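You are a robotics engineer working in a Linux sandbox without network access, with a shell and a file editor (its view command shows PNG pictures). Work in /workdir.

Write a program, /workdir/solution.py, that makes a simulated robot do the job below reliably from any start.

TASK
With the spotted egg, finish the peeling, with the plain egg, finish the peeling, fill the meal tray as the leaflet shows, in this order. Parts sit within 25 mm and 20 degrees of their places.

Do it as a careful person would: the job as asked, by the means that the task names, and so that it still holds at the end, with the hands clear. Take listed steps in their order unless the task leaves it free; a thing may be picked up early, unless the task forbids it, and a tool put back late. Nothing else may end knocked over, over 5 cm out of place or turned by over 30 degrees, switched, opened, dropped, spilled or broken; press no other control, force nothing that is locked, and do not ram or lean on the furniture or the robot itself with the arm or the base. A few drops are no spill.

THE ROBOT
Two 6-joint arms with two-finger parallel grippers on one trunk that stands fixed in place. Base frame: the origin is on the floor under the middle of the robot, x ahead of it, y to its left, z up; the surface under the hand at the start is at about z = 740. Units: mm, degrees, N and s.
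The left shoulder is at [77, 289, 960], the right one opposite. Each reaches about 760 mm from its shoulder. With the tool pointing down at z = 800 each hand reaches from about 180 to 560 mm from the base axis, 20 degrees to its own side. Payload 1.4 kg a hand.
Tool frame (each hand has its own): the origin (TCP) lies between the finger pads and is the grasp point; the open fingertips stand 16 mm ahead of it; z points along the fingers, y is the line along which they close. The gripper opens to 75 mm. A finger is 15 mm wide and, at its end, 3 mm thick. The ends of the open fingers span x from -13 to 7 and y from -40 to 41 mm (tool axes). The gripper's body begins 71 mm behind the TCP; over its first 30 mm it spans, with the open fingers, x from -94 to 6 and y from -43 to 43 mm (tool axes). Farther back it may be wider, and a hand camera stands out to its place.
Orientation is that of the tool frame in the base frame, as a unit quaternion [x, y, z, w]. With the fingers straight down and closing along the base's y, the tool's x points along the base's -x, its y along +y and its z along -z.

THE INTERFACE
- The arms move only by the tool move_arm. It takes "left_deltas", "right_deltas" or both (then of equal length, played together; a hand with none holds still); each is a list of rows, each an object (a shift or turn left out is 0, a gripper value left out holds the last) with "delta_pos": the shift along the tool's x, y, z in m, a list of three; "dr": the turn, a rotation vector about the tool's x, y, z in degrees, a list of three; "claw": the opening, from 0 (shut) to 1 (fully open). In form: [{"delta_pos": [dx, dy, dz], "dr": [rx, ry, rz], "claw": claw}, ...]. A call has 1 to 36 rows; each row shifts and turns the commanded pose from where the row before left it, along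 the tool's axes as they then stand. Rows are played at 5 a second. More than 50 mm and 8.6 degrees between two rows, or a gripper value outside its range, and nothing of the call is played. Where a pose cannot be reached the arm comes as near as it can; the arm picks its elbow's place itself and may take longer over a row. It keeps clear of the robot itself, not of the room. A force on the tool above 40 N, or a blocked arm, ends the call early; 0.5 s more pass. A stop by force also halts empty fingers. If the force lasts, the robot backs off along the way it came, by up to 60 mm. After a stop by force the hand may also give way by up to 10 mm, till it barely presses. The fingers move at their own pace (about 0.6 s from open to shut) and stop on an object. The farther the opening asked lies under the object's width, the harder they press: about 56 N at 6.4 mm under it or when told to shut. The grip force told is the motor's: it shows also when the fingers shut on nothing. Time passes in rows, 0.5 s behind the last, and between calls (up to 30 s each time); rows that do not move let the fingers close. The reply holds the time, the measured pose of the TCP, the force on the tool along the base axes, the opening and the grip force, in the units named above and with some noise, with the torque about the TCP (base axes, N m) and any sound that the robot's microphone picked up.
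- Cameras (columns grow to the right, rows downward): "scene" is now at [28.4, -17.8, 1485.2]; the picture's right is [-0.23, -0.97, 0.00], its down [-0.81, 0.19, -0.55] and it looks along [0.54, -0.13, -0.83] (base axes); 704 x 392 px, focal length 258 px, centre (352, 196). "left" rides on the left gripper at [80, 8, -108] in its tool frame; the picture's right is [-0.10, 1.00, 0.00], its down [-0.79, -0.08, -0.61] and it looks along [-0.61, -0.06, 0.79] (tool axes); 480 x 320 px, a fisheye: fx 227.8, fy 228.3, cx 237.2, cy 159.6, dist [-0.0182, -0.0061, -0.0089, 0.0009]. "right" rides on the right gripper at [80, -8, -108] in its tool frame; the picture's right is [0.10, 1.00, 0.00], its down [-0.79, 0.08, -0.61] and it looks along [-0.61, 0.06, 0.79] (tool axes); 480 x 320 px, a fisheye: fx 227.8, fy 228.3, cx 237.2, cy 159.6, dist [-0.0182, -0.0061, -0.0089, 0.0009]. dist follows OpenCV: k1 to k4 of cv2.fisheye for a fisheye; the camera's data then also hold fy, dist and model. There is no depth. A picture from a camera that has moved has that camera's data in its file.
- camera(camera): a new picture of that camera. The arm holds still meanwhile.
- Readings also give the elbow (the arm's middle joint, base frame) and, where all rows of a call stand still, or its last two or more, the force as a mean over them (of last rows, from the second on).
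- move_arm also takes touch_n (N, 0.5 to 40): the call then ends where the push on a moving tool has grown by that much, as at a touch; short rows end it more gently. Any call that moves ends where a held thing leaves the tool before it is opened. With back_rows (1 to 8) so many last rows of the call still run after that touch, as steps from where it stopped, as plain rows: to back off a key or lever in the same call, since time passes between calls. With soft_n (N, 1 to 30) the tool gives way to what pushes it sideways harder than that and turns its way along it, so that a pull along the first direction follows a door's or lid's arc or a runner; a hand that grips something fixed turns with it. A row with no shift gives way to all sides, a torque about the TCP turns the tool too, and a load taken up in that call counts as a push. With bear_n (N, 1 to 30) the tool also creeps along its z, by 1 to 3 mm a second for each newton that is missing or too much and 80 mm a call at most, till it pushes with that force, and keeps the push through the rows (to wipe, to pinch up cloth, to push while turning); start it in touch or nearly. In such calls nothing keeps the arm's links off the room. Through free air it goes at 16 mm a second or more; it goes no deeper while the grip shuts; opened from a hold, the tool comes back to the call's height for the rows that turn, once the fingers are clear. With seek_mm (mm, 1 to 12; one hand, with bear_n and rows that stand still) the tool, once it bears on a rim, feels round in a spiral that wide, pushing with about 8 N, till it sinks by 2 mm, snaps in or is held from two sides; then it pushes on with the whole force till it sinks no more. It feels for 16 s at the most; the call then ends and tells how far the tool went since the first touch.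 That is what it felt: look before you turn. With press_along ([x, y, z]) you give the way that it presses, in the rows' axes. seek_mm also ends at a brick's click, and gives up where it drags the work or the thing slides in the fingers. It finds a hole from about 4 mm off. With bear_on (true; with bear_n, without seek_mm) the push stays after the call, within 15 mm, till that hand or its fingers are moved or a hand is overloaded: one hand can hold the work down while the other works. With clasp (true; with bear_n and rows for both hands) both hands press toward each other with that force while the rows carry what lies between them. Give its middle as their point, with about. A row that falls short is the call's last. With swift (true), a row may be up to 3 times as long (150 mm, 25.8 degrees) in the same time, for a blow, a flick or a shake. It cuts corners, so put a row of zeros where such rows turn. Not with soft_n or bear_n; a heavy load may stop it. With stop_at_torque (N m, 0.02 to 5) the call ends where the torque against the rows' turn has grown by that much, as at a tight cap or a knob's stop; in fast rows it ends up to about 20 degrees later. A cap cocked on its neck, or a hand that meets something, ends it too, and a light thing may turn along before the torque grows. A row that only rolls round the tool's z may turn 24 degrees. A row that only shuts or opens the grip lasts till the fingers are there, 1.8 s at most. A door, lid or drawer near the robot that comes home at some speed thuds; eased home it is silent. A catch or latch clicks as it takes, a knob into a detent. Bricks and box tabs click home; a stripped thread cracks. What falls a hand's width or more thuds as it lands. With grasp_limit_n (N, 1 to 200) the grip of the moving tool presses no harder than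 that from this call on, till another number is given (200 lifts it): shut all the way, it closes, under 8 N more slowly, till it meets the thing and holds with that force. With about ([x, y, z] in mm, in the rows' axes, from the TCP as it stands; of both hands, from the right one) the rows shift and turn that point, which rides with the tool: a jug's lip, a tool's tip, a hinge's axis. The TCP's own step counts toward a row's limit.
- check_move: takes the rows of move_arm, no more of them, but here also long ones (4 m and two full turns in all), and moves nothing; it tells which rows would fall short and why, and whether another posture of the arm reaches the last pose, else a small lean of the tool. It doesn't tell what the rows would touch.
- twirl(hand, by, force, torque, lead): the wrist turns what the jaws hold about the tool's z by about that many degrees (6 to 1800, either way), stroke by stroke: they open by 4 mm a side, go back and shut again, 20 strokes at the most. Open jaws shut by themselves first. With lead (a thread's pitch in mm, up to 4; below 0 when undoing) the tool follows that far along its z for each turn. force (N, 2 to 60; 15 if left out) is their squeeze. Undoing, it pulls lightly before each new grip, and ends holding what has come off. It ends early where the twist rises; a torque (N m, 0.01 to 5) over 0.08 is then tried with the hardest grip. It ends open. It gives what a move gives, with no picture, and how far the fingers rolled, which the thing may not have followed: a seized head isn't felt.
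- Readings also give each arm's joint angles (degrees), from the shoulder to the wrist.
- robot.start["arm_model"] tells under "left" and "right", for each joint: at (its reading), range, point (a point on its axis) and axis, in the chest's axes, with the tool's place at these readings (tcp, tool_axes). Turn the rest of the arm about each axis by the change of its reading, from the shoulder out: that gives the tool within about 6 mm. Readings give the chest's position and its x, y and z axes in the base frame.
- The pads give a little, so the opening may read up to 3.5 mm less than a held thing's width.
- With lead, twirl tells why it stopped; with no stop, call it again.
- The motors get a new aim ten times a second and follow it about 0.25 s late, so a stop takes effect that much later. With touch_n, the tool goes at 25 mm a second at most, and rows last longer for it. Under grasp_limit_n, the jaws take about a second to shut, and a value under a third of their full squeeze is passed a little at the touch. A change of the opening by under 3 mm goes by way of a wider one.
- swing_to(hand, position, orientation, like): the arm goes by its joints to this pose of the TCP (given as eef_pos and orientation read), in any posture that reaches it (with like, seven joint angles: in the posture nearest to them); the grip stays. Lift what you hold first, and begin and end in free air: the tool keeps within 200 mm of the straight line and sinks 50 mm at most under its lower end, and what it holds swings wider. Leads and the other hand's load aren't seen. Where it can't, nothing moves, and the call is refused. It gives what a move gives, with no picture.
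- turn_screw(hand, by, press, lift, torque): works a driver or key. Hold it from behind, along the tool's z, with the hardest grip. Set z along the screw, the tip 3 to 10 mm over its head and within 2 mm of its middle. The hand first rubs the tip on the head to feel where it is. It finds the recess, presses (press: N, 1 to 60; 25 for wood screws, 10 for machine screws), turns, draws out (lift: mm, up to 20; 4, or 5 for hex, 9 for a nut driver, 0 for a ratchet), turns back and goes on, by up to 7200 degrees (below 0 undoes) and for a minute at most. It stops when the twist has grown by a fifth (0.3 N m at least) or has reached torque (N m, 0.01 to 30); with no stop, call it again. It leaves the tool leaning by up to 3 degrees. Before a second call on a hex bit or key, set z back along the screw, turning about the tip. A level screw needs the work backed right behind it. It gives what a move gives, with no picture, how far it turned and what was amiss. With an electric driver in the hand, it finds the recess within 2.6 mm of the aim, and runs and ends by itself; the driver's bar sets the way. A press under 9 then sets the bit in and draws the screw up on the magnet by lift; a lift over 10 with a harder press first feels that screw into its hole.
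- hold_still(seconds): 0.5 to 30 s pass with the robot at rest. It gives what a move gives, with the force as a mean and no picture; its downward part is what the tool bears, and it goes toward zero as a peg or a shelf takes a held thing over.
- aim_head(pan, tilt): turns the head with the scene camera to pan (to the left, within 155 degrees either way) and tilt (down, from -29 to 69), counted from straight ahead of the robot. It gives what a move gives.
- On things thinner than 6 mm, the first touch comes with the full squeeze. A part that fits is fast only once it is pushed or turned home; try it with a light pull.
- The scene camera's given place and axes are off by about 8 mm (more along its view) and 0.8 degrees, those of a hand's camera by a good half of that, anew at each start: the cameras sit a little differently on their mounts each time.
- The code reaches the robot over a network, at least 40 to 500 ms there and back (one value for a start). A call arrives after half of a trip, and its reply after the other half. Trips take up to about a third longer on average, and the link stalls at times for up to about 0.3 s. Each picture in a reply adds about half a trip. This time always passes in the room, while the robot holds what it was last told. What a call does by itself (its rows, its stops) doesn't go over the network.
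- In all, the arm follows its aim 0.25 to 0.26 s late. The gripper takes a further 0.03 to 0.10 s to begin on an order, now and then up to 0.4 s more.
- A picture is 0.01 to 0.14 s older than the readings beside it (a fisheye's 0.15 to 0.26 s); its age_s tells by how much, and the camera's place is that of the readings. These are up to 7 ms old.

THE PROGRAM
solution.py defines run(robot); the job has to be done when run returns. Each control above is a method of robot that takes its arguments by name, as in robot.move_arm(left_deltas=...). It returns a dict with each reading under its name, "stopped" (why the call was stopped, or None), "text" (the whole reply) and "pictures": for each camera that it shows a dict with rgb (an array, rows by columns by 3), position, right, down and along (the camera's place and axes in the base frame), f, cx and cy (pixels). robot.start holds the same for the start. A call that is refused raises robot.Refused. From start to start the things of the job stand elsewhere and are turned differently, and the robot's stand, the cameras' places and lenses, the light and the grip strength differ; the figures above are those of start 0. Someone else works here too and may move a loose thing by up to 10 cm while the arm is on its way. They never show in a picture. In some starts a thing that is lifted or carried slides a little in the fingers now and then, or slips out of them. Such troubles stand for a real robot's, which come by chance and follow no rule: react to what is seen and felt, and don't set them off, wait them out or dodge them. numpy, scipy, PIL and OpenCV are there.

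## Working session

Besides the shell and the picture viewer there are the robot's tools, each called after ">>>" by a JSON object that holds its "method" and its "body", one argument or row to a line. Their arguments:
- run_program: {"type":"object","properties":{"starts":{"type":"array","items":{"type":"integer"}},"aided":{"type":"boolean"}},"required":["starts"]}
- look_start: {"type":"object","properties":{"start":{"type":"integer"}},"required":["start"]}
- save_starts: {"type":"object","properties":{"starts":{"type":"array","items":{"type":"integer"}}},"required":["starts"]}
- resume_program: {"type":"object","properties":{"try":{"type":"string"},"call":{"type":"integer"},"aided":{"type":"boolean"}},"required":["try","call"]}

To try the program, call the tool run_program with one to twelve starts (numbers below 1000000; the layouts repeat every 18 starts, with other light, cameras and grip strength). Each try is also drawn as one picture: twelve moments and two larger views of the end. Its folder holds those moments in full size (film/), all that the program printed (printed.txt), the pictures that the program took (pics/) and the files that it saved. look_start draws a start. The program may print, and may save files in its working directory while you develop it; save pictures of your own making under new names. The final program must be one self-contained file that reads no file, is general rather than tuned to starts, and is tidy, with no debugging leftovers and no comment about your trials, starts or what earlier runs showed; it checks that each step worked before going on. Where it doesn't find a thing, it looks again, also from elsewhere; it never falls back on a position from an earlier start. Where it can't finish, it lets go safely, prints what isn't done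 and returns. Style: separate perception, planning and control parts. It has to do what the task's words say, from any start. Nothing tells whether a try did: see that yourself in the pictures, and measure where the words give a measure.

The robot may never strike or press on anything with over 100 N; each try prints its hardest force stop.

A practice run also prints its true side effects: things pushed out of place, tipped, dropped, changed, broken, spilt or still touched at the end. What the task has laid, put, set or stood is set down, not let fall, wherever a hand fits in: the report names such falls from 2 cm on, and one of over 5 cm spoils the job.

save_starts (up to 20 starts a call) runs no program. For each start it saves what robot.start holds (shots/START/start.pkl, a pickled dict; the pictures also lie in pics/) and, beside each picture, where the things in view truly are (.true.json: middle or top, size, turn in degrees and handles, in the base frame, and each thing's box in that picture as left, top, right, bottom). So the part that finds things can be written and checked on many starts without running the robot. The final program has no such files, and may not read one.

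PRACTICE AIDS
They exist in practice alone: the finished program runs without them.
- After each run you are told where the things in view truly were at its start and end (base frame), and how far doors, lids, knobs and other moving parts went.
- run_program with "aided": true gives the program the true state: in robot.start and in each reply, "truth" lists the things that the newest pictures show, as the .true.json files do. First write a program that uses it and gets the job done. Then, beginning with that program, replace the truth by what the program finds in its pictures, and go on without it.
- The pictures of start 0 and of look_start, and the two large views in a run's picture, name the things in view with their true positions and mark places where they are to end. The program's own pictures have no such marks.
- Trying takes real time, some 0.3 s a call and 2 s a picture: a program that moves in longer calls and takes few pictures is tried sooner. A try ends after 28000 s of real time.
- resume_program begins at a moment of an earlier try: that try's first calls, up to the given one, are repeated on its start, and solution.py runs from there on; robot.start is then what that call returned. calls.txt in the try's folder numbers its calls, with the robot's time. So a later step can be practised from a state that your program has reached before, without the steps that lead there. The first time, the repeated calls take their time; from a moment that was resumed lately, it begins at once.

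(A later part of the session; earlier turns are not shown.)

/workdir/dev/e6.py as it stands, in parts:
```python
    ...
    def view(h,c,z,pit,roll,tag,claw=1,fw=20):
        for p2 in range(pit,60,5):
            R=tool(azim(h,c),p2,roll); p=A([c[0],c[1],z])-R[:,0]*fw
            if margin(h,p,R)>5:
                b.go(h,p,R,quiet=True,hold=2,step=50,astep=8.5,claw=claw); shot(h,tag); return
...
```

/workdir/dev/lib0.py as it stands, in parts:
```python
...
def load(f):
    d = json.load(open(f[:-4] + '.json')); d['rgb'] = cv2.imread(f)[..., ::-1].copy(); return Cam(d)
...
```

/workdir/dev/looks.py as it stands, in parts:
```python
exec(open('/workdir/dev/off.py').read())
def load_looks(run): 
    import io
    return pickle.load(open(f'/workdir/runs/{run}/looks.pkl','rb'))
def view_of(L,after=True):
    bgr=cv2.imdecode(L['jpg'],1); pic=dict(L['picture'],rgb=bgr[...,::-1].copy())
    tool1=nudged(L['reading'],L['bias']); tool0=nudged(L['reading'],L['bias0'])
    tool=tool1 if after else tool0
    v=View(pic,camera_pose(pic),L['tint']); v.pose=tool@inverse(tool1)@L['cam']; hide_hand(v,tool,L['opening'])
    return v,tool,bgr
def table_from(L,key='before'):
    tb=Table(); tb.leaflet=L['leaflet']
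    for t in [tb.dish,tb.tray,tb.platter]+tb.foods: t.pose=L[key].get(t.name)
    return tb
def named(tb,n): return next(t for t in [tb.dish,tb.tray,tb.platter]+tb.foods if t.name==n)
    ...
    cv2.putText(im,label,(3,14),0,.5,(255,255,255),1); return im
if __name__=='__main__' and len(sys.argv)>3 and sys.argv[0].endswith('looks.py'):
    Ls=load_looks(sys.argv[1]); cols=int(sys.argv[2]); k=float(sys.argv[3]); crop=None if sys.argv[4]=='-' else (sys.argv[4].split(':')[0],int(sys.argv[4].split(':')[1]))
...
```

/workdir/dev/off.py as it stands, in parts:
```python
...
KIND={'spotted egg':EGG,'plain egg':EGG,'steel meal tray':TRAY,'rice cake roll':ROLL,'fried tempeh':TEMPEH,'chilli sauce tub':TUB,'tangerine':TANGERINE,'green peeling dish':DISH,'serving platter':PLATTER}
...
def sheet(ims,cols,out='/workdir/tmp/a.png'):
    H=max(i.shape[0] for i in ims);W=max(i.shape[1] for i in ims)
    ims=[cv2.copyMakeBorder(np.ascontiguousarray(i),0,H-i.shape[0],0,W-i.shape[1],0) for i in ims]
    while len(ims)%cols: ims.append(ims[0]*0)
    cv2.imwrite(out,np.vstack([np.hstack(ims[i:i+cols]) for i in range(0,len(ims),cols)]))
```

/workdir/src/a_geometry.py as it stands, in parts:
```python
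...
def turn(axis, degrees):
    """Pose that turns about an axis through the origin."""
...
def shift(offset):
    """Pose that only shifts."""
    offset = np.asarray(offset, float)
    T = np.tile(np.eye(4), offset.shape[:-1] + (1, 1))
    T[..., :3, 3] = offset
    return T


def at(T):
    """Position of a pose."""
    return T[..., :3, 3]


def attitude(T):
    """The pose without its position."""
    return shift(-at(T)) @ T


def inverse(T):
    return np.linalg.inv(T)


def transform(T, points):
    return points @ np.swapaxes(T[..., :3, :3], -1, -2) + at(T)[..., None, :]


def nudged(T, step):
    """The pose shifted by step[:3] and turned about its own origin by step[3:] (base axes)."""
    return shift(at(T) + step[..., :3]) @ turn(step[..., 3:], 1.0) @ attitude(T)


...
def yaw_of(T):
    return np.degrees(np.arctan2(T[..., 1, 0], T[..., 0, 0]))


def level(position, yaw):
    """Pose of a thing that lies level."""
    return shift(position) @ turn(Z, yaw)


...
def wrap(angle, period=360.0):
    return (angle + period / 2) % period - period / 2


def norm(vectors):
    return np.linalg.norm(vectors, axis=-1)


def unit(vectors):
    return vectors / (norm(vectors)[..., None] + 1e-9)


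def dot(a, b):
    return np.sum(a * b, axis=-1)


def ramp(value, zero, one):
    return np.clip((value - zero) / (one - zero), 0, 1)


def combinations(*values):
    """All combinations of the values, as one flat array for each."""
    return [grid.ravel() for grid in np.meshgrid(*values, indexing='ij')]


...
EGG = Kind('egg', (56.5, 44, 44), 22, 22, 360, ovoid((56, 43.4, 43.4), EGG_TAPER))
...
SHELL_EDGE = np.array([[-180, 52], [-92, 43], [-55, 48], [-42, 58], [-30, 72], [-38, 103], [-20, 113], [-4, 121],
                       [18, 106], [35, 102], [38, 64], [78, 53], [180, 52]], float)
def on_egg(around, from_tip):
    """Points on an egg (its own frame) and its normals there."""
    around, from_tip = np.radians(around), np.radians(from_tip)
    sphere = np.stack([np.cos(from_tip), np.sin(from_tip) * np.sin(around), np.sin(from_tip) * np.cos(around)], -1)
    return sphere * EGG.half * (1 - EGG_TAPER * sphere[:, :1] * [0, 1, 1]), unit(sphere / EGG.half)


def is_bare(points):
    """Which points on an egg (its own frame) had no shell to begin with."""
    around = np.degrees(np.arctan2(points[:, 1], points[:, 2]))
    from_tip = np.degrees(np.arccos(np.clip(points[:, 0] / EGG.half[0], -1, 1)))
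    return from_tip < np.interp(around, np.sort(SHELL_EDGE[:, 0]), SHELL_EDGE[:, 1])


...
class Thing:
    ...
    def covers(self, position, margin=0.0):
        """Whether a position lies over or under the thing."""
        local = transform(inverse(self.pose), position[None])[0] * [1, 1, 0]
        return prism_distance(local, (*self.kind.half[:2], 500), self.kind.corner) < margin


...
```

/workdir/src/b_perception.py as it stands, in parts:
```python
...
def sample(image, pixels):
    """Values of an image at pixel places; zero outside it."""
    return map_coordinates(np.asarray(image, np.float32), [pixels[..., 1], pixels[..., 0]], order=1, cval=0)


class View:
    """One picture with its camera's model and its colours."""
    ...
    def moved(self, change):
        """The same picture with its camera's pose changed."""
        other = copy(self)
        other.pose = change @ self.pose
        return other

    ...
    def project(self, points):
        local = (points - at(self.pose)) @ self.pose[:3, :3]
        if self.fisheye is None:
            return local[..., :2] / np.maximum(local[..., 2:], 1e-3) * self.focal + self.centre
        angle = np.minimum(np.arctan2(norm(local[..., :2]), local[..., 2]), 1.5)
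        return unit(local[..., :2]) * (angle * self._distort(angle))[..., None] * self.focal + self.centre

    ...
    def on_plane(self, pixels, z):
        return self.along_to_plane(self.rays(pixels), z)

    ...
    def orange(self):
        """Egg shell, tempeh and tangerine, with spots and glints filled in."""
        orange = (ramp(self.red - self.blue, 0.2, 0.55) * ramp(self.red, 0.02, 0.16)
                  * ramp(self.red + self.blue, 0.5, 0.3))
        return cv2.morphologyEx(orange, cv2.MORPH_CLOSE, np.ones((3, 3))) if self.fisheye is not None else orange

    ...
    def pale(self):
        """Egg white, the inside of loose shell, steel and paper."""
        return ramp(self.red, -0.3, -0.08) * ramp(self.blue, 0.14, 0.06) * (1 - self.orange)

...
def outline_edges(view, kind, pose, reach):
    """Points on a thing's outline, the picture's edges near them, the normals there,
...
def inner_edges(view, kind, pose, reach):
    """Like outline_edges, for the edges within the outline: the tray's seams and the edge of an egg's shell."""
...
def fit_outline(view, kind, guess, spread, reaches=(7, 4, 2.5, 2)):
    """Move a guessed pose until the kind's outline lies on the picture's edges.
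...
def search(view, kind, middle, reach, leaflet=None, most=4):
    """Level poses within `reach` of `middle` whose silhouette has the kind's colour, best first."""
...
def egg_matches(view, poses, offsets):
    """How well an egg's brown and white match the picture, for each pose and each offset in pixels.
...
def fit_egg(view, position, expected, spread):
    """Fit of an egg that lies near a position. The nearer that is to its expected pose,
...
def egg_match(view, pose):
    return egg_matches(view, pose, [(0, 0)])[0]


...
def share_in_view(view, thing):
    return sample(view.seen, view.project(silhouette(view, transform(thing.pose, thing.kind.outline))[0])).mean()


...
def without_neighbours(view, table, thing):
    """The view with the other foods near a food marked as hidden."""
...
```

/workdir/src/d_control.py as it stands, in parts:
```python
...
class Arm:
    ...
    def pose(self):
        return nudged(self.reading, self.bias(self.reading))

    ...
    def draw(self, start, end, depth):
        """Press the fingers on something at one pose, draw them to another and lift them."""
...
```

```bash
cd /workdir && cat dev/off.py && cat > dev/eggstat.py <<'EOF'
exec(open('/workdir/dev/looks.py').read().split("if __name__")[0])
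rows=[]
for run in sys.argv[1:]:
    for i,L in enumerate(load_looks(run)):
        if not L['truth']: continue
        tb=table_from(L,'after'); v=None
        for egg in tb.eggs:
            held=L['held']==egg.name
            if egg.name not in L['shown'] and not held: continue
            t=[t for t in L['truth'] if t['name']==egg.name]
            if not t: continue
            t=t[0]
            if v is None: v,tool,_=view_of(L)
            ves=[x for x in tb.vessels if x.name in L['shown']]
            dv=0
            if ves:
                tv=[u for u in L['truth'] if KIND.get(u['name']) is ves[0].kind]
                if tv: dv=wrap(yaw_of(ves[0].pose)-tv[0]['yaw'],180)
            d=at(v.pose)-at(egg.pose)
            el=np.degrees(np.arcsin(unit(d)[2])); ax=np.degrees(np.arccos(dot(unit(d),egg.pose[:3,0])))
            al=without_neighbours(v,tb,egg)
            rows.append((run[-2:],i,egg.name[:4],'held' if held else 'want' if egg.name in L['wanted'] else 'side', 'tray' if tb.tray.covers(at(egg.pose)) else 'dish', wrap(yaw_of(egg.pose)-t['yaw'])-dv, el, ax, norm(d), share_in_view(al,egg), egg.pose[2,2], egg.pose[2,0]))
pickle.dump(rows,open('/workdir/tmp/eggstat.pkl','wb'))
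for role in ('want','side','held'):
  for where in ('dish','tray'):
    r=np.array([x[5:] for x in rows if x[3]==role and x[4]==where and abs(x[-1])<.4])
    if not len(r): continue
    print(role,where,len(r),'p50/p90/max',np.percentile(abs(r[:,0]),[50,90,100]).round(1))
r=np.array([x[5:] for x in rows if x[3]!='held'])
for name,c,edges in (('elev',1,[0,25,35,45,55,65,90]),('axis',2,[0,35,50,70,110,130,145,180]),('dist',3,[0,170,200,240,280,400]),('share',4,[0,.6,.7,.8,.9,1.01]),('up',5,[-1,-.5,0,.5,1.01])):
    for a,b in zip(edges,edges[1:]):
        m=(r[:,c]>=a)&(r[:,c]<b)
        if m.any(): print(name,a,b,m.sum(),np.percentile(abs(r[m,0]),[50,90,100]).round(1))
for x in rows:
    if abs(x[5])>9 and abs(x[-1])<.4: print(*x[:5],np.round(x[5:],2))
EOF
python3 dev/eggstat.py runs_dummy 2>/dev/null; python3 dev/eggstat.py 028_start20 028_start21 028_start22 028_start23 024_start0 024_start13 024_start14 024_start8
```

```text
# offline helpers
import pickle,json,glob,sys,time
for _f in sorted(glob.glob('/workdir/src/[a-e]_*.py')): exec(compile(open(_f).read(),_f,'exec'))
np.set_printoptions(precision=1,suppress=True,linewidth=170)
KIND={'spotted egg':EGG,'plain egg':EGG,'steel meal tray':TRAY,'rice cake roll':ROLL,'fried tempeh':TEMPEH,'chilli sauce tub':TUB,'tangerine':TANGERINE,'green peeling dish':DISH,'serving platter':PLATTER}
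def readpose(r,h):
    T=shift(r[h+'_eef_pos']); T[:3,:3]=Rotation.from_quat(r[h+'_orientation']).as_matrix(); return T
def truepose(t): return level(np.array(t['centre'],float),t['yaw'])
def draw(im,view,kind,pose,col=(0,255,255),k=1):
    for q in view.project(silhouette(view,transform(pose,kind.outline),3 if kind.size[0]<150 else 8)[0]):
        cv2.circle(im,tuple(np.round((q+.5)*k-.5).astype(int)),0 if k<2 else 1,col,-1)
def sheet(ims,cols,out='/workdir/tmp/a.png'):
    H=max(i.shape[0] for i in ims);W=max(i.shape[1] for i in ims)
    ims=[cv2.copyMakeBorder(np.ascontiguousarray(i),0,H-i.shape[0],0,W-i.shape[1],0) for i in ims]
    while len(ims)%cols: ims.append(ims[0]*0)
    cv2.imwrite(out,np.vstack([np.hstack(ims[i:i+cols]) for i in range(0,len(ims),cols)]))
want dish 133 p50/p90/max [ 2.5  8.9 19.7]
want tray 47 p50/p90/max [ 4.4 15.9 33.7]
side dish 104 p50/p90/max [ 2.7  6.4 15.2]
side tray 115 p50/p90/max [ 5.2 13.2 40.9]
held dish 37 p50/p90/max [ 1.9  3.7 20.5]
held tray 22 p50/p90/max [ 5.2 17.8 25.8]
elev 0 25 13 [ 3.7 16.2 24.5]
elev 25 35 35 [ 4.2  9.9 33.7]
elev 35 45 75 [ 3.6  9.7 33.4]
elev 45 55 108 [ 3.  15.8 40.9]
elev 55 65 99 [ 3.  12.7 21.1]
elev 65 90 69 [1.5 4.6 9.9]
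axis 0 35 1 [2.5 2.5 2.5]
axis 35 50 9 [2.1 4.1 5.3]
axis 50 70 45 [2.7 5.7 8.9]
axis 70 110 222 [ 2.8  9.5 40.9]
axis 110 130 108 [ 4.5 14.8 25.3]
axis 130 145 14 [ 4.7 10.  11.9]
dist 0 170 87 [ 2.9 10.2 20.9]
dist 170 200 153 [ 2.8 12.5 33.4]
dist 200 240 98 [ 3.4  8.2 40.9]
dist 240 280 52 [ 3.4 10.5 33.7]
dist 280 400 9 [ 9.6 14.7 24.5]
share 0 0.6 7 [2.8 9.2 9.6]
share 0.6 0.7 29 [ 4.1 13.3 19.6]
share 0.7 0.8 67 [ 3.8 21.9 40.9]
share 0.8 0.9 36 [ 5.4 13.2 25.3]
share 0.9 1.01 260 [ 2.7  9.  19.7]
up -0.5 0 2 [8.1 8.7 8.8]
up 0 0.5 9 [1.5 5.7 6.9]
up 0.5 1.01 388 [ 3.  11.3 40.9]
20 14 spot want dish [-16.2  58.5 119.5 163.1   1.    1.    0. ]
20 15 spot want dish [-18.9  63.8 115.6 180.2   1.    1.   -0. ]
20 31 plai want dish [ 14.   57.7 100.9 197.1   1.    0.9  -0. ]
20 54 spot side tray [-24.5  22.2 101.9 282.2   0.7   1.    0. ]
20 81 spot want tray [-33.7  28.5  91.  258.    0.7   1.    0.1]
20 89 spot want tray [ 14.3  35.  111.2 181.1   0.7   1.    0. ]
20 90 spot want tray [ 11.2  33.6 117.1 174.4   0.7   1.    0. ]
20 91 spot want tray [-17.3  23.8 100.6 159.    0.6   1.   -0. ]
20 92 spot held dish [-20.5  32.2 102.5 152.4   0.6   0.9   0.1]
21 17 spot want dish [ 12.7  62.4 117.5 181.    1.    1.   -0. ]
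21 43 spot side tray [-12.3  31.4  90.5 203.8   0.6   0.8   0. ]
22 6 spot want dish [-11.1  48.  128.5 178.6   1.    1.    0. ]
22 13 spot want dish [  9.9  74.4 103.8 192.9   1.    0.8   0. ]
22 14 spot want dish [ 11.4  63.4 115.7 191.8   1.    0.8  -0. ]
22 15 spot want dish [ 15.1  58.7 120.1 165.5   1.    0.8  -0. ]
22 16 spot want dish [ 14.6  63.5 114.  181.9   1.    0.9  -0. ]
22 26 spot side dish [-10.1  30.7 139.3 113.7   0.9   0.9   0.1]
22 34 spot want dish [ 17.2  53.6 106.2 174.    1.    1.   -0. ]
22 34 plai side dish [ 15.2  46.  118.7 194.5   1.    0.9  -0. ]
22 35 spot held tray [ 18.1  75.7 105.  144.8   0.7   0.7  -0.2]
22 36 spot held tray [ 13.1  84.  104.1 147.5   0.7   0.4  -0.1]
22 40 plai want dish [ 19.7  53.  107.  170.4   1.    0.9  -0. ]
22 41 plai held tray [ 21.3  62.5 106.6 144.2   0.4   0.8  -0.1]
22 42 plai held dish [ 17.   40.3 106.2 146.2   0.7   1.   -0.1]
22 47 spot side tray [ 13.2  61.1  86.3 142.6   0.8   0.7  -0. ]
22 50 spot side tray [ 24.8  48.3 119.3 175.6   0.8   0.8  -0. ]
22 50 plai side tray [ 33.4  43.8 103.5 189.3   0.8   0.9   0. ]
22 51 spot side tray [ 25.3  48.7 120.7 186.4   0.8   0.8  -0. ]
22 51 plai side tray [ 13.1  44.8 120.4 198.6   0.8   0.8  -0. ]
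22 71 spot side tray [ 24.3  51.6 114.8 252.2   0.8   0.8  -0. ]
22 78 spot side tray [ 24.8  52.2 113.8 252.3   0.8   0.8  -0. ]
22 78 plai side tray [ 19.6  48.6 109.6 266.    0.7   0.8   0. ]
22 81 spot want tray [ 21.1  55.4 110.3 180.7   0.8   0.7  -0. ]
22 81 plai side tray [ 19.2  48.5 103.  198.3   0.7   0.8   0. ]
22 82 spot want tray [ 20.9  48.  108.1 155.6   0.8   0.7  -0. ]
22 83 spot held tray [ 25.8  49.3 106.1 133.8   0.5   0.8  -0.1]
22 84 spot want tray [ 11.9  56.6 114.6 186.2   0.8   0.7   0. ]
22 84 plai side tray [ 40.9  48.3  82.6 208.2   0.8   0.9  -0. ]
22 90 spot want tray [ 23.   54.5 117.2 222.4   0.8   0.9   0. ]
22 94 spot held tray [ 14.4  49.4 111.1 133.2   0.4   0.7  -0.2]
22 95 spot want tray [ 14.9  58.9 103.3 182.5   1.    0.7  -0. ]
22 96 spot want tray [ 13.   56.   98.  210.    1.    0.7  -0. ]
23 12 spot want dish [  9.7  71.5 108.8 196.7   1.    0.9  -0. ]
23 14 spot want dish [  9.4  62.9 118.6 163.2   1.    0.9  -0. ]
23 16 spot side dish [  9.6  62.3  84.8 184.2   1.    0.9  -0. ]
23 25 spot side dish [  9.6  22.1  73.7 136.3   1.    0.9  -0. ]
23 26 spot side dish [ 10.7  19.5  76.4 137.1   1.    0.9  -0. ]
23 27 spot side dish [ 11.5  18.9  75.5 139.7   1.    0.9  -0. ]
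23 68 spot want tray [ 13.2  54.2 107.2 252.9   0.9   1.    0.1]
23 71 spot side tray [ 16.   63.4 112.8 224.5   0.9   1.    0.1]
t0 14 plai side tray [ 11.4  55.3 112.9 207.6   0.8   0.7  -0. ]
t0 20 spot side tray [  9.7  44.8 131.1 222.8   1.    0.9   0. ]
t0 21 spot side tray [ 10.7  47.  127.9 242.3   1.    0.9   0. ]
t0 35 spot side tray [ 12.2  45.  121.3 287.2   0.8   0.9   0. ]
t0 35 plai side tray [ 10.3  41.4 124.3 307.    0.8   0.7  -0. ]
13 36 spot side tray [ -9.5  29.6 112.5 239.5   0.7   0.9  -0. ]
13 44 spot side tray [ 13.3  51.   88.9 191.2   0.9   1.   -0. ]
14 7 spot side tray [ -9.6  38.5 123.9 313.7   0.5   0.9  -0. ]
t8 50 spot side tray [ 12.   52.1 125.3 237.2   1.    0.9   0. ]
t8 64 plai side tray [ 10.7  40.8 128.6 118.6   0.9   0.9  -0.1]
t8 65 plai side tray [ 10.3  43.5 124.7 124.7   0.7   0.9  -0. ]
t8 74 spot side tray [ 11.9  42.6 134.4 286.4   0.7   0.9   0. ]
```

```bash
cd /workdir && cat > dev/eggview.py <<'EOF'
# eggview.py cols run:look:egg ...  : raw crop with fitted (yellow) and true (magenta) outlines
exec(open('/workdir/dev/looks.py').read().split("if __name__")[0])
cache={}; ims=[]
def true_egg(L,tb,name):
    egg=named(tb,name); t=[t for t in L['truth'] if t['name']==name][0]
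    ves=[x for x in tb.vessels if x.name in L['shown']]; dv=0
    if ves:
        tv=[u for u in L['truth'] if KIND.get(u['name']) is ves[0].kind]
        if tv: dv=wrap(yaw_of(ves[0].pose)-tv[0]['yaw'],180)
    return shift(at(egg.pose))@turn(Z,t['yaw']+dv-yaw_of(egg.pose))@attitude(egg.pose)
if __name__=='__main__' and sys.argv[0].endswith('eggview.py'):
  for a in sys.argv[2:]:
    run,i,n=a.split(':'); run='028_start'+run if len(run)<3 else run
    Ls=cache.setdefault(run,None) or cache.__setitem__(run,load_looks(run)) or cache[run]
    L=Ls[int(i)]; name={'s':'spotted egg','p':'plain egg'}[n]
    v,tool,bgr=view_of(L); tb=table_from(L,'after'); egg=named(tb,name); k=3.2
    im=cv2.resize(bgr,None,fx=k,fy=k,interpolation=cv2.INTER_CUBIC)
    for T,col in ((egg.pose,(0,255,255)),(true_egg(L,tb,name),(255,0,255))):
        draw(im,v,EGG,T,col,k)
        P=v.project(transform(T,np.array([[28.,0,0]])))[0]; cv2.circle(im,tuple(np.round((P+.5)*k-.5).astype(int)),3,col,-1)
    corners = SHELL_EDGE * [0.7, 1]; run_=np.r_[0, np.cumsum(norm(np.diff(corners, axis=0)))]
    P,N=on_egg(*(np.interp(np.arange(0, run_[-1], 4), run_, column) for column in SHELL_EDGE.T)); P=transform(egg.pose,P); N=transform(attitude(egg.pose),N)
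    for q,nn,p in zip(v.project(P),N,P):
        if dot(nn,at(v.pose)-p)>0: cv2.circle(im,tuple(np.round((q+.5)*k-.5).astype(int)),1,(255,0,0),-1)
    c=v.project(at(egg.pose)); im=cv2.copyMakeBorder(im,*[int(400*k)]*4,0); x,y=((c+400)*k).astype(int); h=int(52*k); im=im[y-h:y+h,x-h:x+h].copy()
    cv2.putText(im,a,(3,14),0,.5,(255,255,255),1); ims.append(im)
  sheet(ims,int(sys.argv[1]))
EOF
python3 dev/eggview.py 4 20:14:s 20:15:s 20:31:p 22:15:s 22:34:s 22:40:p 22:50:p 22:81:s 22:90:s 22:96:s 23:71:s 23:68:s
```

```text
(no output)
```

View /workdir/tmp/a.png

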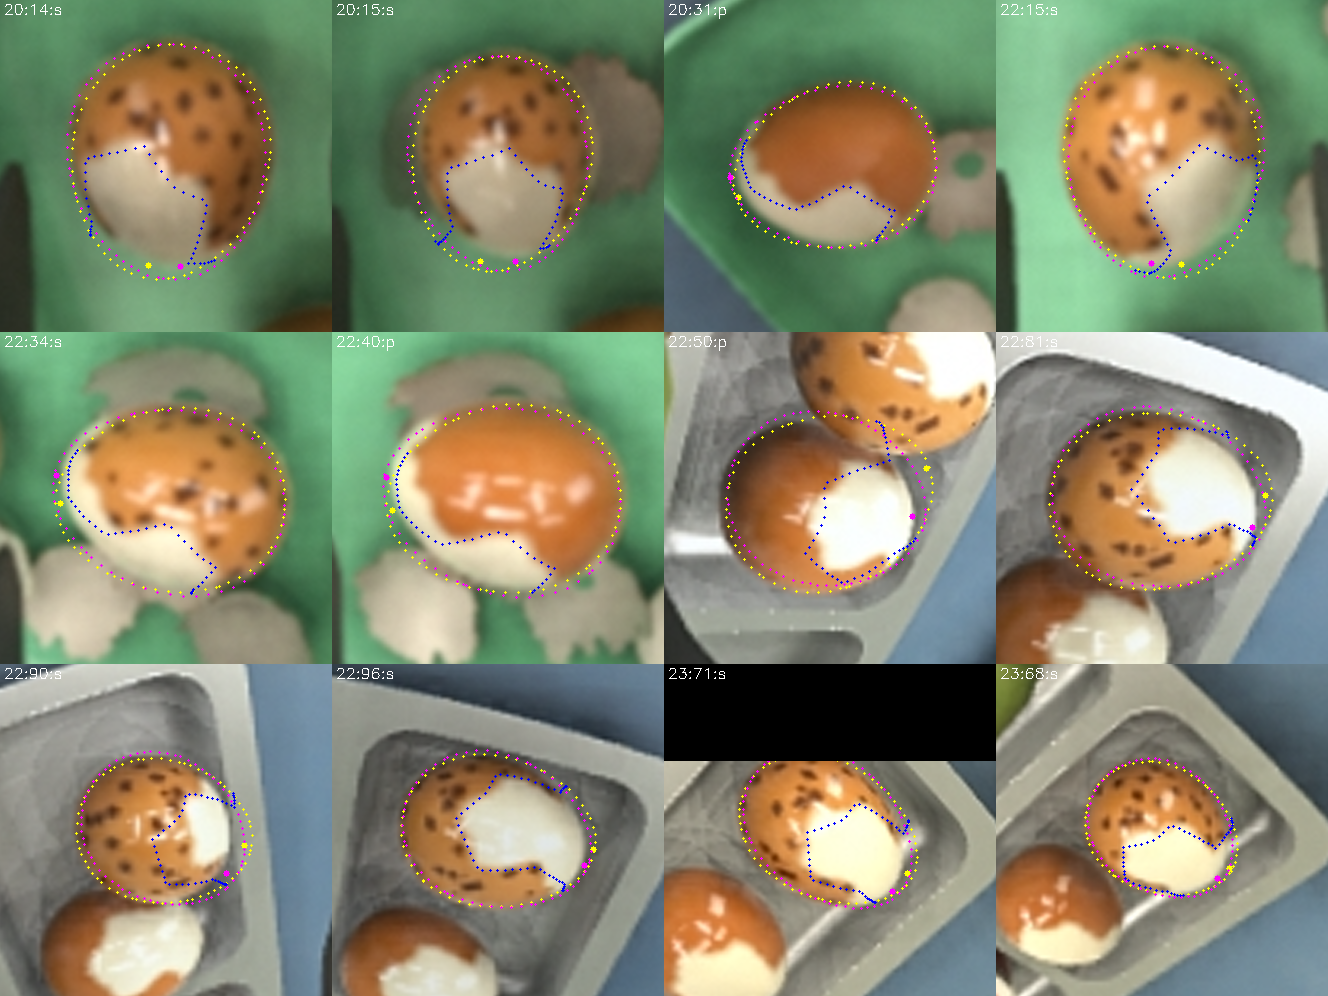

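```bash
cd /workdir && cat > dev/eggdata.py <<'EOF'
# collects egg looks with truth into tmp/eggdata.pkl
exec(open('/workdir/dev/looks.py').read().split("if __name__")[0])
import re
out=[]
for run in sys.argv[1:]:
    try: Ls=load_looks(run)
    except Exception as e: print(run,e); continue
    txt=open(f'/workdir/runs/{run}/trace.txt').read()
    done={}
    for n in ('spotted egg','plain egg'):
        m=re.search('PEELED '+n+' True',txt)
        done[n]=len(re.findall('look#',txt[:m.start()])) if m else 999
        m=re.search('RUB '+n,txt); done[n+'0']=len(re.findall('look#',txt[:m.start()]))-5 if m else 999
    for i,L in enumerate(Ls):
        if not L['truth']: continue
        tb=table_from(L,'after')
        for egg in tb.eggs:
            held=L['held']==egg.name
            if egg.name not in L['shown'] and not held: continue
            t=[t for t in L['truth'] if t['name']==egg.name]
            if not t: continue
            ves=[x for x in tb.vessels if x.name in L['shown']]; dv=0
            if ves:
                tv=[u for u in L['truth'] if KIND.get(u['name']) is ves[0].kind]
                if tv: dv=wrap(yaw_of(ves[0].pose)-tv[0]['yaw'],180)
            out.append(dict(run=run,i=i,name=egg.name,held=held,want=egg.name in L['wanted'],yaw=t[0]['yaw']+dv,truth=t[0],state='peeled' if i>=done[egg.name] else 'whole' if i<done[egg.name+'0'] else 'part',tray=bool(tb.tray.covers(at(egg.pose))),ves=bool(ves)))
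pickle.dump(out,open('/workdir/tmp/eggdata.pkl','wb'))
from collections import Counter
print(Counter((o['run'],o['state']) for o in out))
print(out[0]['truth']); print([o['truth'] for o in out if o['state']=='peeled'][:1])
EOF
ls runs | tr '\n' ' '; python3 dev/eggdata.py 028_start20 028_start21 028_start22 028_start23 024_start0 024_start13 024_start14 024_start8
```

```text
002_start1 003_start0 004_start0 005_start0 006_start0 007_start0 008_start0 009_start0 010_start0 011_start1 012_start1 012_start13 012_start17 012_start2 012_start3 012_start5 014_start0 014_start1 014_start5 015_start1 016_start0 016_start5 017_start0 017_start1 017_start5 017_start6 018_start0 018_start1 018_start5 018_start6 019_start0 019_start1 019_start5 019_start6 020_start0 020_start1 020_start5 020_start6 021_start13 021_start14 021_start17 021_start8 022_start0 022_start13 022_start14 022_start8 023_start0 023_start13 023_start14 023_start8 024_start0 024_start13 024_start14 024_start8 025_start10 025_start13 025_start14 025_start17 025_start2 025_start8 026_start2 027_start1 027_start10 027_start13 027_start17 027_start2 027_start8 028_start20 028_start21 028_start22 028_start23 Counter({('028_start22', 'peeled'): 67, ('028_start20', 'peeled'): 61, ('028_start23', 'peeled'): 33, ('028_start20', 'part'): 32, ('028_start21', 'peeled'): 32, ('028_start21', 'part'): 30, ('028_start23', 'part'): 30, ('028_start22', 'part'): 29, ('024_start0', 'whole'): 29, ('024_start13', 'whole'): 29, ('024_start8', 'whole'): 29, ('024_start14', 'whole'): 26, ('028_start23', 'whole'): 14, ('028_start20', 'whole'): 13, ('028_start21', 'whole'): 13, ('028_start22', 'whole'): 12})
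{'name': 'spotted egg', 'centre': [540.0, 320.0, 765.0], 'size': [57.0, 44.0, 45.0], 'yaw': -16.0, 'tilt': 26, 'foot_top_z': [733.0, 798.0]}
[{'name': 'spotted egg', 'centre': [506.0, 318.0, 765.0], 'size': [57.0, 44.0, 45.0], 'yaw': -91.0, 'tilt': 6, 'foot_top_z': [740.0, 791.0]}]
```

```bash
cd /workdir && cat > dev/eggtex.py <<'EOF'
exec(open('/workdir/dev/looks.py').read().split("if __name__")[0])
D=pickle.load(open('/workdir/tmp/eggdata.pkl','rb')); cache={}
items=[]
for o in D:
    if o['held'] or not o['ves']: continue
    if o['run'] not in cache: cache={o['run']:load_looks(o['run'])}
    L=cache[o['run']][o['i']]; v,tool,_=view_of(L); tb=table_from(L,'after'); egg=named(tb,o['name'])
    v=without_neighbours(v,tb,egg)
    o=dict(o,pose=egg.pose,dist=norm(at(v.pose)-at(egg.pose)),share=share_in_view(v,egg))
    # keep a crop only
    c=np.round(v.project(at(egg.pose))).astype(int); x0,y0=np.maximum(c-60,0); x1,y1=c+60
    w=copy(v); w.orange=v.orange[y0:y1,x0:x1].copy(); w.pale=v.pale[y0:y1,x0:x1].copy()
    for k in ('rgb','brightness','log_brightness','red','blue','seen'): setattr(w,k,getattr(v,k)[y0:y1,x0:x1].copy())
    w.centre=v.centre-[x0,y0]; o['view']=vars(w); items.append(o)
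pickle.dump(items,open('/workdir/tmp/eggitems.pkl','wb')); print(len(items))
EOF
python3 dev/eggtex.py
cat > dev/eggtex2.py <<'EOF'
exec(open('/workdir/dev/off.py').read())
items=pickle.load(open('/workdir/tmp/eggitems.pkl','rb'))
def V(o):
    v=View.__new__(View); vars(v).update(o['view']); return v
def roll_of(T): return np.degrees(np.arctan2(T[2,1],T[2,2]))
def true_att(o):
    r0=np.degrees(np.arctan2(-.375,.927)); r=roll_of(o['pose'])
    c=[r0+o['truth']['tilt'],r0-o['truth']['tilt']]
    return turn(Z,o['yaw'])@turn(X,min(c,key=lambda x:abs(wrap(x-r))))
if __name__=='__main__' and sys.argv[0].endswith('eggtex2.py'):
  ar,ft=np.meshgrid(np.arange(-180,180,1.),np.arange(1,180,1.)); P,N=on_egg(ar.ravel(),ft.ravel())
  acc={}
  for o in items:
    if o['dist']>215 or o['share']<.85: continue
    v=V(o); T=shift(at(o['pose']))@true_att(o)
    T=fit_outline(v,EGG,T,(4,4,2,.01,.01,.01),(4,3,2)).pose
    W=transform(T,P); px=v.project(W); f=dot(transform(attitude(T),N),unit(at(v.pose)-W))
    w=ramp(f,.35,.7)*(sample(v.seen,px)>.99)
    for key in ((o['name'],'whole' if o['state']=='whole' else 'peeled'),(o['run'][-2:],)):
        if o['state']=='part' : continue
        a=acc.setdefault(key,[0,0,0]); a[0]=a[0]+w*sample(v.orange,px); a[1]=a[1]+w; a[2]+=1
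  ims=[]
  for k,(s,w,n) in sorted(acc.items(),key=lambda kv:(len(kv[0]),kv[0])):
    t=(s/np.maximum(w,1e-6)).reshape(ar.shape); im=np.dstack([t*255]*3).astype(np.uint8); im[w.reshape(ar.shape)<.3]=(90,0,0)
    cv2.polylines(im,[np.round(SHELL_EDGE+[180,-1]).astype(np.int32)],False,(0,0,255)); cv2.putText(im,'%s %d'%(k,n),(3,170),0,.45,(0,200,0)); ims.append(im)
  sheet(ims,4)
EOF
python3 dev/eggtex2.py
```

```text
388
```

View /workdir/tmp/a.png

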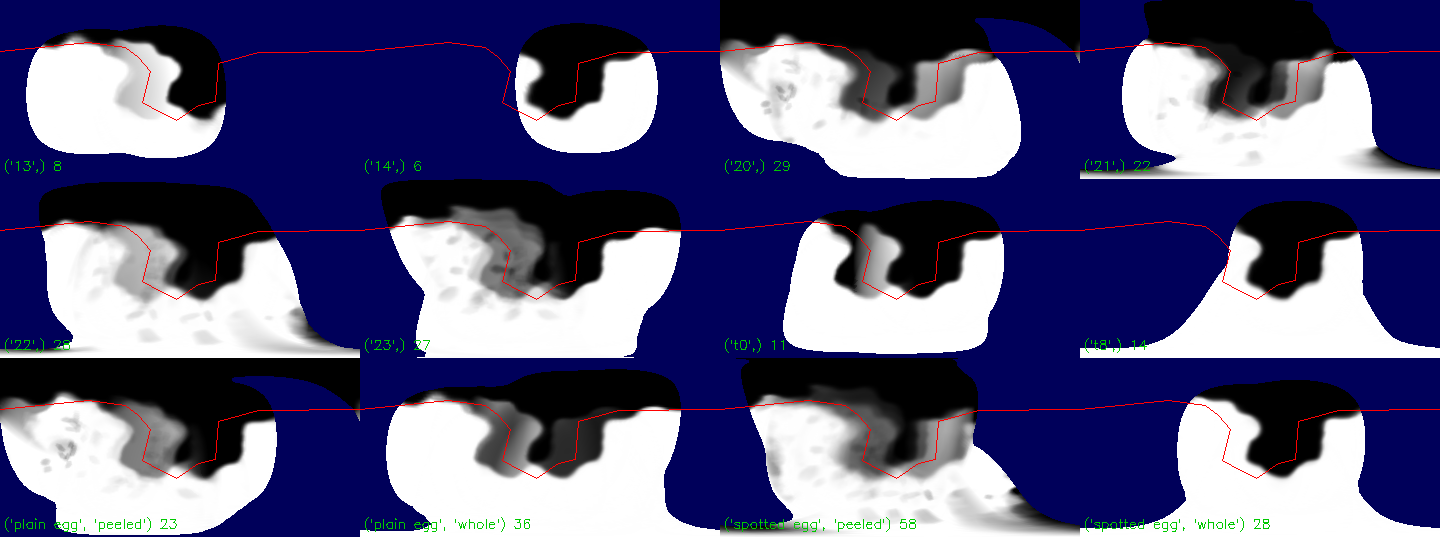

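```bash
cd /workdir && cat > dev/eggtex3.py <<'EOF'
exec(open('/workdir/dev/eggtex2.py').read().split("if __name__")[0])
from scipy.ndimage import gaussian_filter
ar,ft=np.meshgrid(np.arange(-180,180,1.),np.arange(1,180,1.)); P,N=on_egg(ar.ravel(),ft.ravel())
use=[o for o in items if o['dist']<225 and o['share']>.8 and o['state']!='part']
def roll_of(T): return np.degrees(np.arctan2(T[2,1],T[2,2]))
for o in use: o['p']=np.r_[at(o['pose']),roll_of(o['pose']),0.]
def pose_of(o,p=None):
    p=o['p'] if p is None else p
    return shift(p[:3])@turn(Z,o['yaw'])@turn(Y,p[4])@turn(X,p[3])
tex=1.-is_bare(P).reshape(ar.shape)
sub=np.flatnonzero(((ar%3==0)&(ft%3==0)).ravel())
for it,sig in enumerate((6,4,2.5,2)):
    sm=gaussian_filter(tex,sig,mode=['nearest','wrap']).ravel()
    s=w_=0; acc={}
    for o in use:
        v=V(o); T=pose_of(o); z0=at(o['pose'])[2]
        f=dot(transform(attitude(T),N[sub]),unit(at(v.pose)-transform(T,P[sub]))); k=sub[f>.3]; wt=np.sqrt(ramp(f[f>.3],.3,.7)*np.sin(np.radians(ft.ravel()[k])))*(sample(v.seen,v.project(transform(T,P[k])))>.99)
        pts,edges,normals,found,vis=outline_edges(v,EGG,T,3.5); loc=transform(inverse(T),pts); m=found&~is_bare(loc)
        img=cv2.GaussianBlur(v.orange,(0,0),sig/4)
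        def res(p):
            T=pose_of(o,p)
            return np.r_[wt*(sample(img,v.project(transform(T,P[k])))-sm[k]), .5*dot(v.project(transform(T,loc[m]))-edges[m],normals[m]),(p[2]-z0)/8,p[4]/4]
        o['p']=least_squares(res,o['p'],diff_step=None,x_scale=[1,1,1,3,3],loss='soft_l1',f_scale=.3,max_nfev=15).x
        T=pose_of(o); W=transform(T,P); px=v.project(W); f=dot(transform(attitude(T),N),unit(at(v.pose)-W)); w=ramp(f,.35,.7)*(sample(v.seen,px)>.99)
        val=sample(v.orange,px); s=s+w*val; w_=w_+w
        for key in ((o['name'],o['state']),):
            a=acc.setdefault(key,[0,0,0]); a[0]=a[0]+w*val; a[1]=a[1]+w; a[2]+=1
    tex=((s+.3*tex.ravel())/(w_+.3)).reshape(ar.shape)
pickle.dump((tex,use),open('/workdir/tmp/eggtex.pkl','wb'))
ims=[]
for k,(s,w,n) in [*sorted(acc.items())]:
    t=(s/np.maximum(w,1e-6)).reshape(ar.shape); im=np.dstack([t*255]*3).astype(np.uint8); im[w.reshape(ar.shape)<.3]=(90,0,0)
    im=cv2.resize(im,None,fx=2,fy=2)
    cv2.polylines(im,[np.round(2*(SHELL_EDGE+[180,-1])).astype(np.int32)],False,(0,0,255)); cv2.putText(im,'%s %d'%(k,n),(3,340),0,.45,(0,200,0)); ims.append(im)
sheet(ims,2)
for st in ('whole','peeled'):
    r=np.array([(o['p'][2]-at(o['pose'])[2],o['p'][4],o['p'][3],o['truth']['tilt']) for o in use if o['state']==st]); print(st,'dz',np.percentile(r[:,0],[10,50,90]),'pitch',np.percentile(r[:,1],[10,50,90])); print(r[::4,2:].T.round())
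EOF
time python3 dev/eggtex3.py
```

```text
whole dz [-2.1 -0.2  2. ] pitch [-0.3  0.2  0.9]
[[-21. -22. -22. -22. -21. -21. -23. -22. -22. -21. -21. -22. -64. -21. -22. -22. -21. -22. -22.]
 [ 26.  26.  26.  26.  26.  26.  26.  26.  26.  26.  26.  26.  64.  26.  26.  26.  26.  26.  26.]]
peeled dz [-8.8 -5.6 -1.3] pitch [-0.9 -0.2  0.8]
[[  4.   3.   8. -22. -36. -22.   2.  -2.  -0.  43. -19. -22. -19. -43. -22. -46. -47. -22. -21. -26. -22.   5.   4.]
 [  6.   6.   6.  29.  29.  26.   7.  10.  10.  39.  26.  26.  26.  52.  26.  52.  52.  32.  33.  33.  31.   6.   6.]]
real	1m42.031s
user	2m56.039s
sys	0m2.013s
```

View /workdir/tmp/a.png

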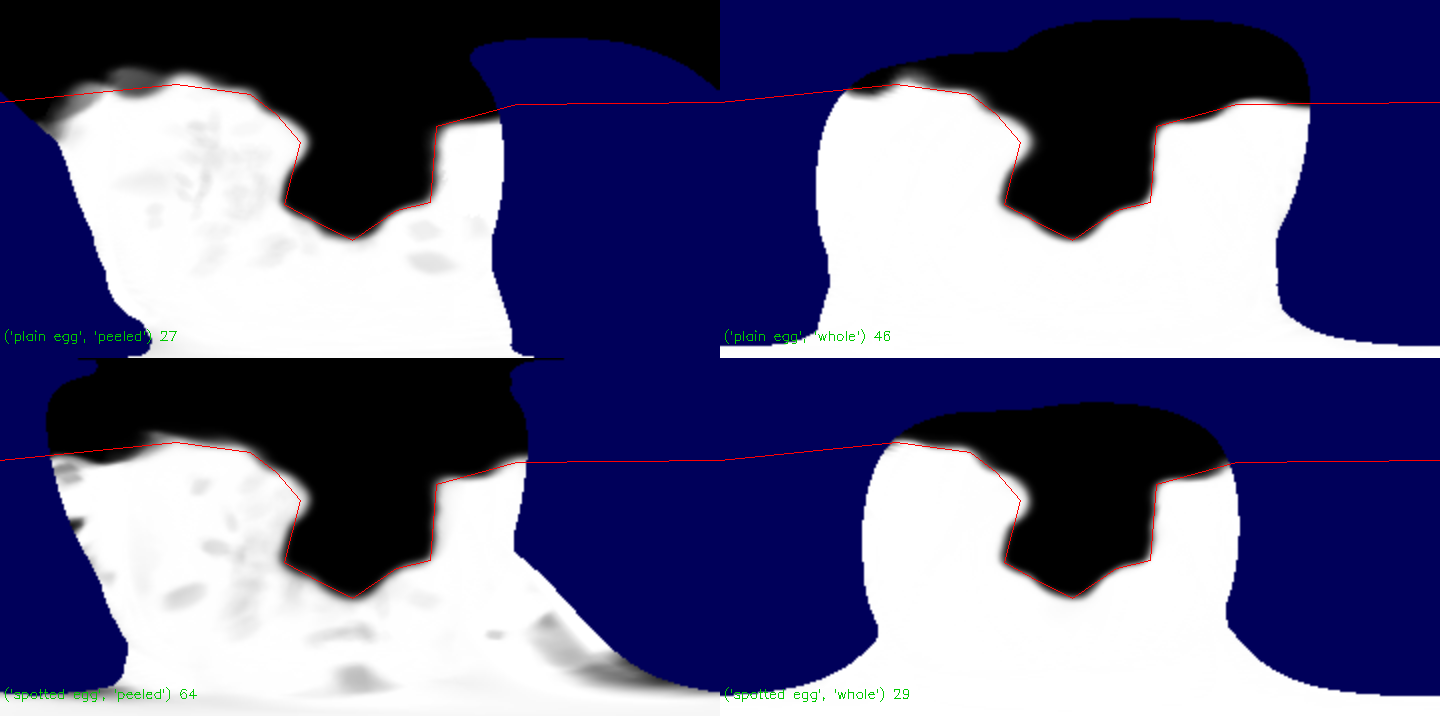

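```bash
cd /workdir && cat > dev/eggbench.py <<'EOF'
exec(open('/workdir/dev/eggtex2.py').read().split("if __name__")[0])
def bench(fit,label,show=False,sel=lambda o:True):
    rng=np.random.default_rng(0); R=[]; t0=time.time()
    for o in items:
        v=V(o); T=shift(at(o['pose']))@turn(Z,o['yaw'])@turn(X,roll_of(o['pose']))
        G=nudged(T,rng.normal(size=6)*[2,2,0,0,0,6])
        if not sel(o): continue
        f=fit(v,G,o); R.append((wrap(yaw_of(f.pose)-o['yaw']),f.agreeing,o['state']=='peeled',o['tray'],o['dist'],o['share'],at(f.pose)[2]-at(T)[2])); o['fit']=f
        if show and abs(R[-1][0])>9: print('   ',o['run'][-2:],o['i'],o['name'][:4],o['state'],np.round(R[-1],2))
    R=np.array(R); out=label+' t%.2f'%((time.time()-t0)/len(R))
    for name,m in (('shell',R[:,2]==0),('peeled dish',(R[:,2]==1)&(R[:,3]==0)),('peeled tray',(R[:,2]==1)&(R[:,3]==1))):
        if m.any(): out+=' | %s %d: %s ag %.2f'%(name,m.sum(),np.percentile(abs(R[m,0]),[50,90,97,100]).round(1),np.median(R[m,1]))
    print(out,flush=True); return R
EOF
cat > tmp/b1.py <<'EOF'
exec(open('/workdir/dev/eggbench.py').read())
bench(lambda v,G,o: fit_egg(v,at(G),G,(5,5,.3,4,4,10)),'now')
def fit2(view,position,expected,scale,spread):
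    trust = ramp(norm(position - at(expected)), 45, 15)
    S=np.diag([scale]*3+[1])
    yaw, roll = combinations(yaw_of(expected) + np.arange(-180, 180, 15), np.arange(0, 360, 20))
    poses = shift(position) @ turn(Z, yaw) @ turn(X, roll)@S
    pixel_size = norm(position - at(view.pose)) / view.focal[0]
    offsets = np.round(np.stack(combinations(*[np.arange(-12, 12.1, 3)] * 2), -1) / pixel_size).astype(int)
    matches = egg_matches(view, poses, offsets)
    def likely(poses):
        alike = np.sum(poses[..., :3, :3] * expected[:3, :3], -2)
        return (0.01 + trust * 0.1) * alike[..., 0] + (0.01 + trust * 0.03) * alike[..., 2]
    scores, fits = matches.max(1) + likely(poses), []
    for _ in range(2):
        best = scores.argmax()
        middle = view.on_plane(view.project(position) + offsets[matches[best].argmax()], position[2])
        frame=level(middle,yaw[best])
        f=fit_outline(view.moved(inverse(frame)), EGG, turn(X,roll[best])@S, spread, (5, 3, 2)); f.pose=frame@f.pose
        fits.append(f)
        scores[(abs(wrap(yaw - yaw[best])) < 25) & (abs(wrap(roll - roll[best])) < 45)] = -9
    return max(fits, key=lambda fit: egg_match(view, fit.pose) + 0.2 * fit.agreeing + likely(fit.pose))
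sc=lambda o: .96 if o['state']=='peeled' else 1
bench(lambda v,G,o: fit2(v,at(G),G,sc(o),(5,5,.3,4,4,10)),'scale')
bench(lambda v,G,o: fit2(v,at(G),G,sc(o),(5,5,.3,12,1.5,12)),'scale+pitch')
bench(lambda v,G,o: fit2(v,at(G),G,sc(o),(5,5,3,12,1.5,12)),'scale+pitch+z',True)
EOF
python3 tmp/b1.py
```

```text
now t0.18 | shell 214: [ 2.5  7.4 12.2 19.2] ag 0.91 | peeled dish 87: [ 2.7  7.7 12.7 14.8] ag 0.77 | peeled tray 87: [ 6.  17.8 24.5 29.9] ag 0.78
scale t0.17 | shell 214: [ 2.5  7.1 10.6 18.8] ag 0.91 | peeled dish 87: [ 2.4 11.9 16.9 19.8] ag 0.83 | peeled tray 87: [ 5.1 15.2 19.9 23.7] ag 0.83
scale+pitch t0.18 | shell 214: [ 2.5  7.6 13.5 20. ] ag 0.91 | peeled dish 87: [ 1.9  7.  16.2 19.5] ag 0.83 | peeled tray 87: [ 5.1 11.4 17.5 22. ] ag 0.81
    20 25 spot peeled [ 15.    0.5   1.    0.  105.5   0.9  -1.4]
    20 47 plai peeled [ 11.1   0.7   1.    1.  214.1   0.7  -2.7]
    20 59 plai peeled [  9.9   0.8   1.    1.  217.3   0.7  -0.7]
    20 83 plai peeled [  9.1   0.9   1.    1.  243.5   0.8   0.2]
    20 84 plai peeled [ 11.8   0.8   1.    1.  221.8   0.7   1. ]
    20 88 plai peeled [ 13.7   0.7   1.    1.  133.8   1.   -0.5]
    20 91 plai peeled [ 12.9   0.8   1.    1.  117.9   0.7  -2. ]
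    20 96 plai peeled [ 10.8   0.8   1.    1.  128.6   1.    0.6]
    20 98 plai peeled [ 10.    0.8   1.    1.  190.6   0.7  -0.7]
    21 27 spot peeled [-16.6   0.7   1.    0.  130.4   1.    2.8]
    21 43 plai peeled [ 11.1   0.6   1.    1.  169.3   0.7  -1.8]
    22 17 spot peeled [ 12.8   0.7   1.    0.  191.8   1.    0.7]
    22 25 spot peeled [ 35.7   0.6   1.    0.  121.    1.   -2.1]
    22 43 plai peeled [ 11.9   0.8   1.    0.  191.9   1.    2.1]
    22 47 spot peeled [ 13.1   0.8   1.    1.  142.6   0.8   0.1]
    22 50 plai peeled [ 18.5   0.9   1.    1.  189.3   0.8   1.5]
    22 51 plai peeled [  9.1   0.9   1.    1.  198.6   0.8   0.2]
    22 71 plai peeled [ 15.3   0.9   1.    1.  266.5   0.7   0.3]
    22 78 spot peeled [  9.7   0.8   1.    1.  252.3   0.8  -1.1]
    22 78 plai peeled [ 17.7   0.9   1.    1.  266.    0.7   0.9]
    22 82 spot peeled [  9.3   0.8   1.    1.  155.6   0.8  -1.6]
    22 84 plai peeled [ 10.1   0.9   1.    1.  208.2   0.8   1.2]
    22 88 spot peeled [ 11.7   0.8   1.    1.  183.9   0.8   1.7]
    22 91 spot peeled [-22.6   0.8   1.    1.  189.    0.8  -0.8]
    23 15 spot part [ 11.    0.7   0.    0.  189.7   1.   -2.3]
    23 24 spot peeled [ 16.2   0.7   1.    0.  162.2   1.   -0. ]
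    23 25 spot peeled [ 17.6   0.8   1.    0.  136.3   1.   -0.1]
    23 26 spot peeled [ 18.4   0.8   1.    0.  137.1   1.    0.2]
    23 27 spot peeled [ 15.6   0.8   1.    0.  139.7   1.    0.5]
    23 30 spot peeled [ 12.7   0.7   1.    0.  247.    1.   -0.1]
    t0 35 spot whole [ 10.    0.9   0.    1.  287.2   0.8  -0.6]
    t0 36 plai whole [  9.8   0.7   0.    1.  231.4   1.    0.8]
    14 38 plai whole [ -9.2   1.    0.    1.  208.1   0.8  -4.2]
    t8 74 spot whole [ 14.1   0.8   0.    1.  286.4   0.7   0.6]
scale+pitch+z t0.20 | shell 214: [ 1.9  6.1  8.6 14.1] ag 0.92 | peeled dish 87: [ 1.9 12.3 17.  35.7] ag 0.83 | peeled tray 87: [ 5.2 11.4 16.3 22.6] ag 0.83
```

```bash
cd /workdir && cat >> dev/eggbench.py <<'EOF'
def showfits(keys,cols=4):
    ims=[]
    for key in keys.split():
        r,i,n=key.split(':'); o=next(o for o in items if o['run'][-2:]==r and o['i']==int(i) and o['name'][0]==n); v=V(o); k=3.2
        im=cv2.resize(np.ascontiguousarray(v.rgb[...,::-1]),None,fx=k,fy=k,interpolation=cv2.INTER_CUBIC); T=o['fit'].pose
        pt=lambda q:tuple(np.round((q+.5)*k-.5).astype(int))
        draw(im,v,EGG,T,(0,255,255),k)
        pts,edges,normals,found,vis=outline_edges(v,EGG,T,3)
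        for q in edges[found]: cv2.circle(im,pt(q),1,(0,0,255),-1)
        for pts,edges,nn in inner_edges(v,EGG,T,3):
            for q in v.project(pts): cv2.circle(im,pt(q),1,(255,0,0),-1)
            for q in edges: cv2.circle(im,pt(q),1,(0,160,0),-1)
        for TT,col in ((T,(0,255,255)),(shift(at(T))@turn(Z,o['yaw']-yaw_of(T))@attitude(T),(255,0,255))):
            cv2.circle(im,pt(v.project(transform(TT,np.array([[28.,0,0]])))[0]),3,col,-1)
        cv2.putText(im,'%s t%d r%d p%d'%(key,o['truth']['tilt'],roll_of(T),-np.degrees(np.arcsin(T[2,0]))),(3,14),0,.5,(255,255,255),1); ims.append(im)
    sheet(ims,cols)
EOF
python3 - <<'EOF'
s=open('/workdir/tmp/b1.py').read().split('\n')
s=[l for l in s if not l.startswith('bench(')]
open('/workdir/tmp/b2.py','w').write('\n'.join(s)+'''
keys='20:88:p 20:96:p 20:47:p 22:50:p 22:91:s 22:25:s 23:26:s 21:27:s 22:47:s 22:17:s 23:24:s 22:78:p'
K={tuple(k.split(':')) for k in keys.split()}
bench(lambda v,G,o: fit2(v,at(G),G,sc(o),(5,5,3,12,1.5,12)),'scale+pitch+z',True,lambda o:(o['run'][-2:],str(o['i']),o['name'][0]) in K)
showfits(keys)
''')
EOF
python3 tmp/b2.py
```

```text
    20 47 plai peeled [ 11.1   0.7   1.    1.  214.1   0.7  -2.7]
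    20 88 plai peeled [ 13.7   0.7   1.    1.  133.8   1.   -0.5]
    20 96 plai peeled [ 10.8   0.8   1.    1.  128.6   1.    0.6]
    21 27 spot peeled [-16.6   0.7   1.    0.  130.4   1.    2.8]
    22 17 spot peeled [ 12.8   0.7   1.    0.  191.8   1.    0.7]
    22 25 spot peeled [ 35.7   0.6   1.    0.  121.    1.   -2.1]
    22 47 spot peeled [ 13.1   0.8   1.    1.  142.6   0.8   0.1]
    22 50 plai peeled [ 18.5   0.9   1.    1.  189.3   0.8   1.5]
    22 78 plai peeled [ 17.7   0.9   1.    1.  266.    0.7   0.9]
    22 91 spot peeled [-22.6   0.8   1.    1.  189.    0.8  -0.8]
    23 24 spot peeled [ 16.2   0.7   1.    0.  162.2   1.   -0. ]
    23 26 spot peeled [ 18.4   0.8   1.    0.  137.1   1.    0.2]
scale+pitch+z t0.18 | peeled dish 5: [16.6 28.8 33.6 35.7] ag 0.70 | peeled tray 7: [13.6 20.2 21.9 22.6] ag 0.83
```

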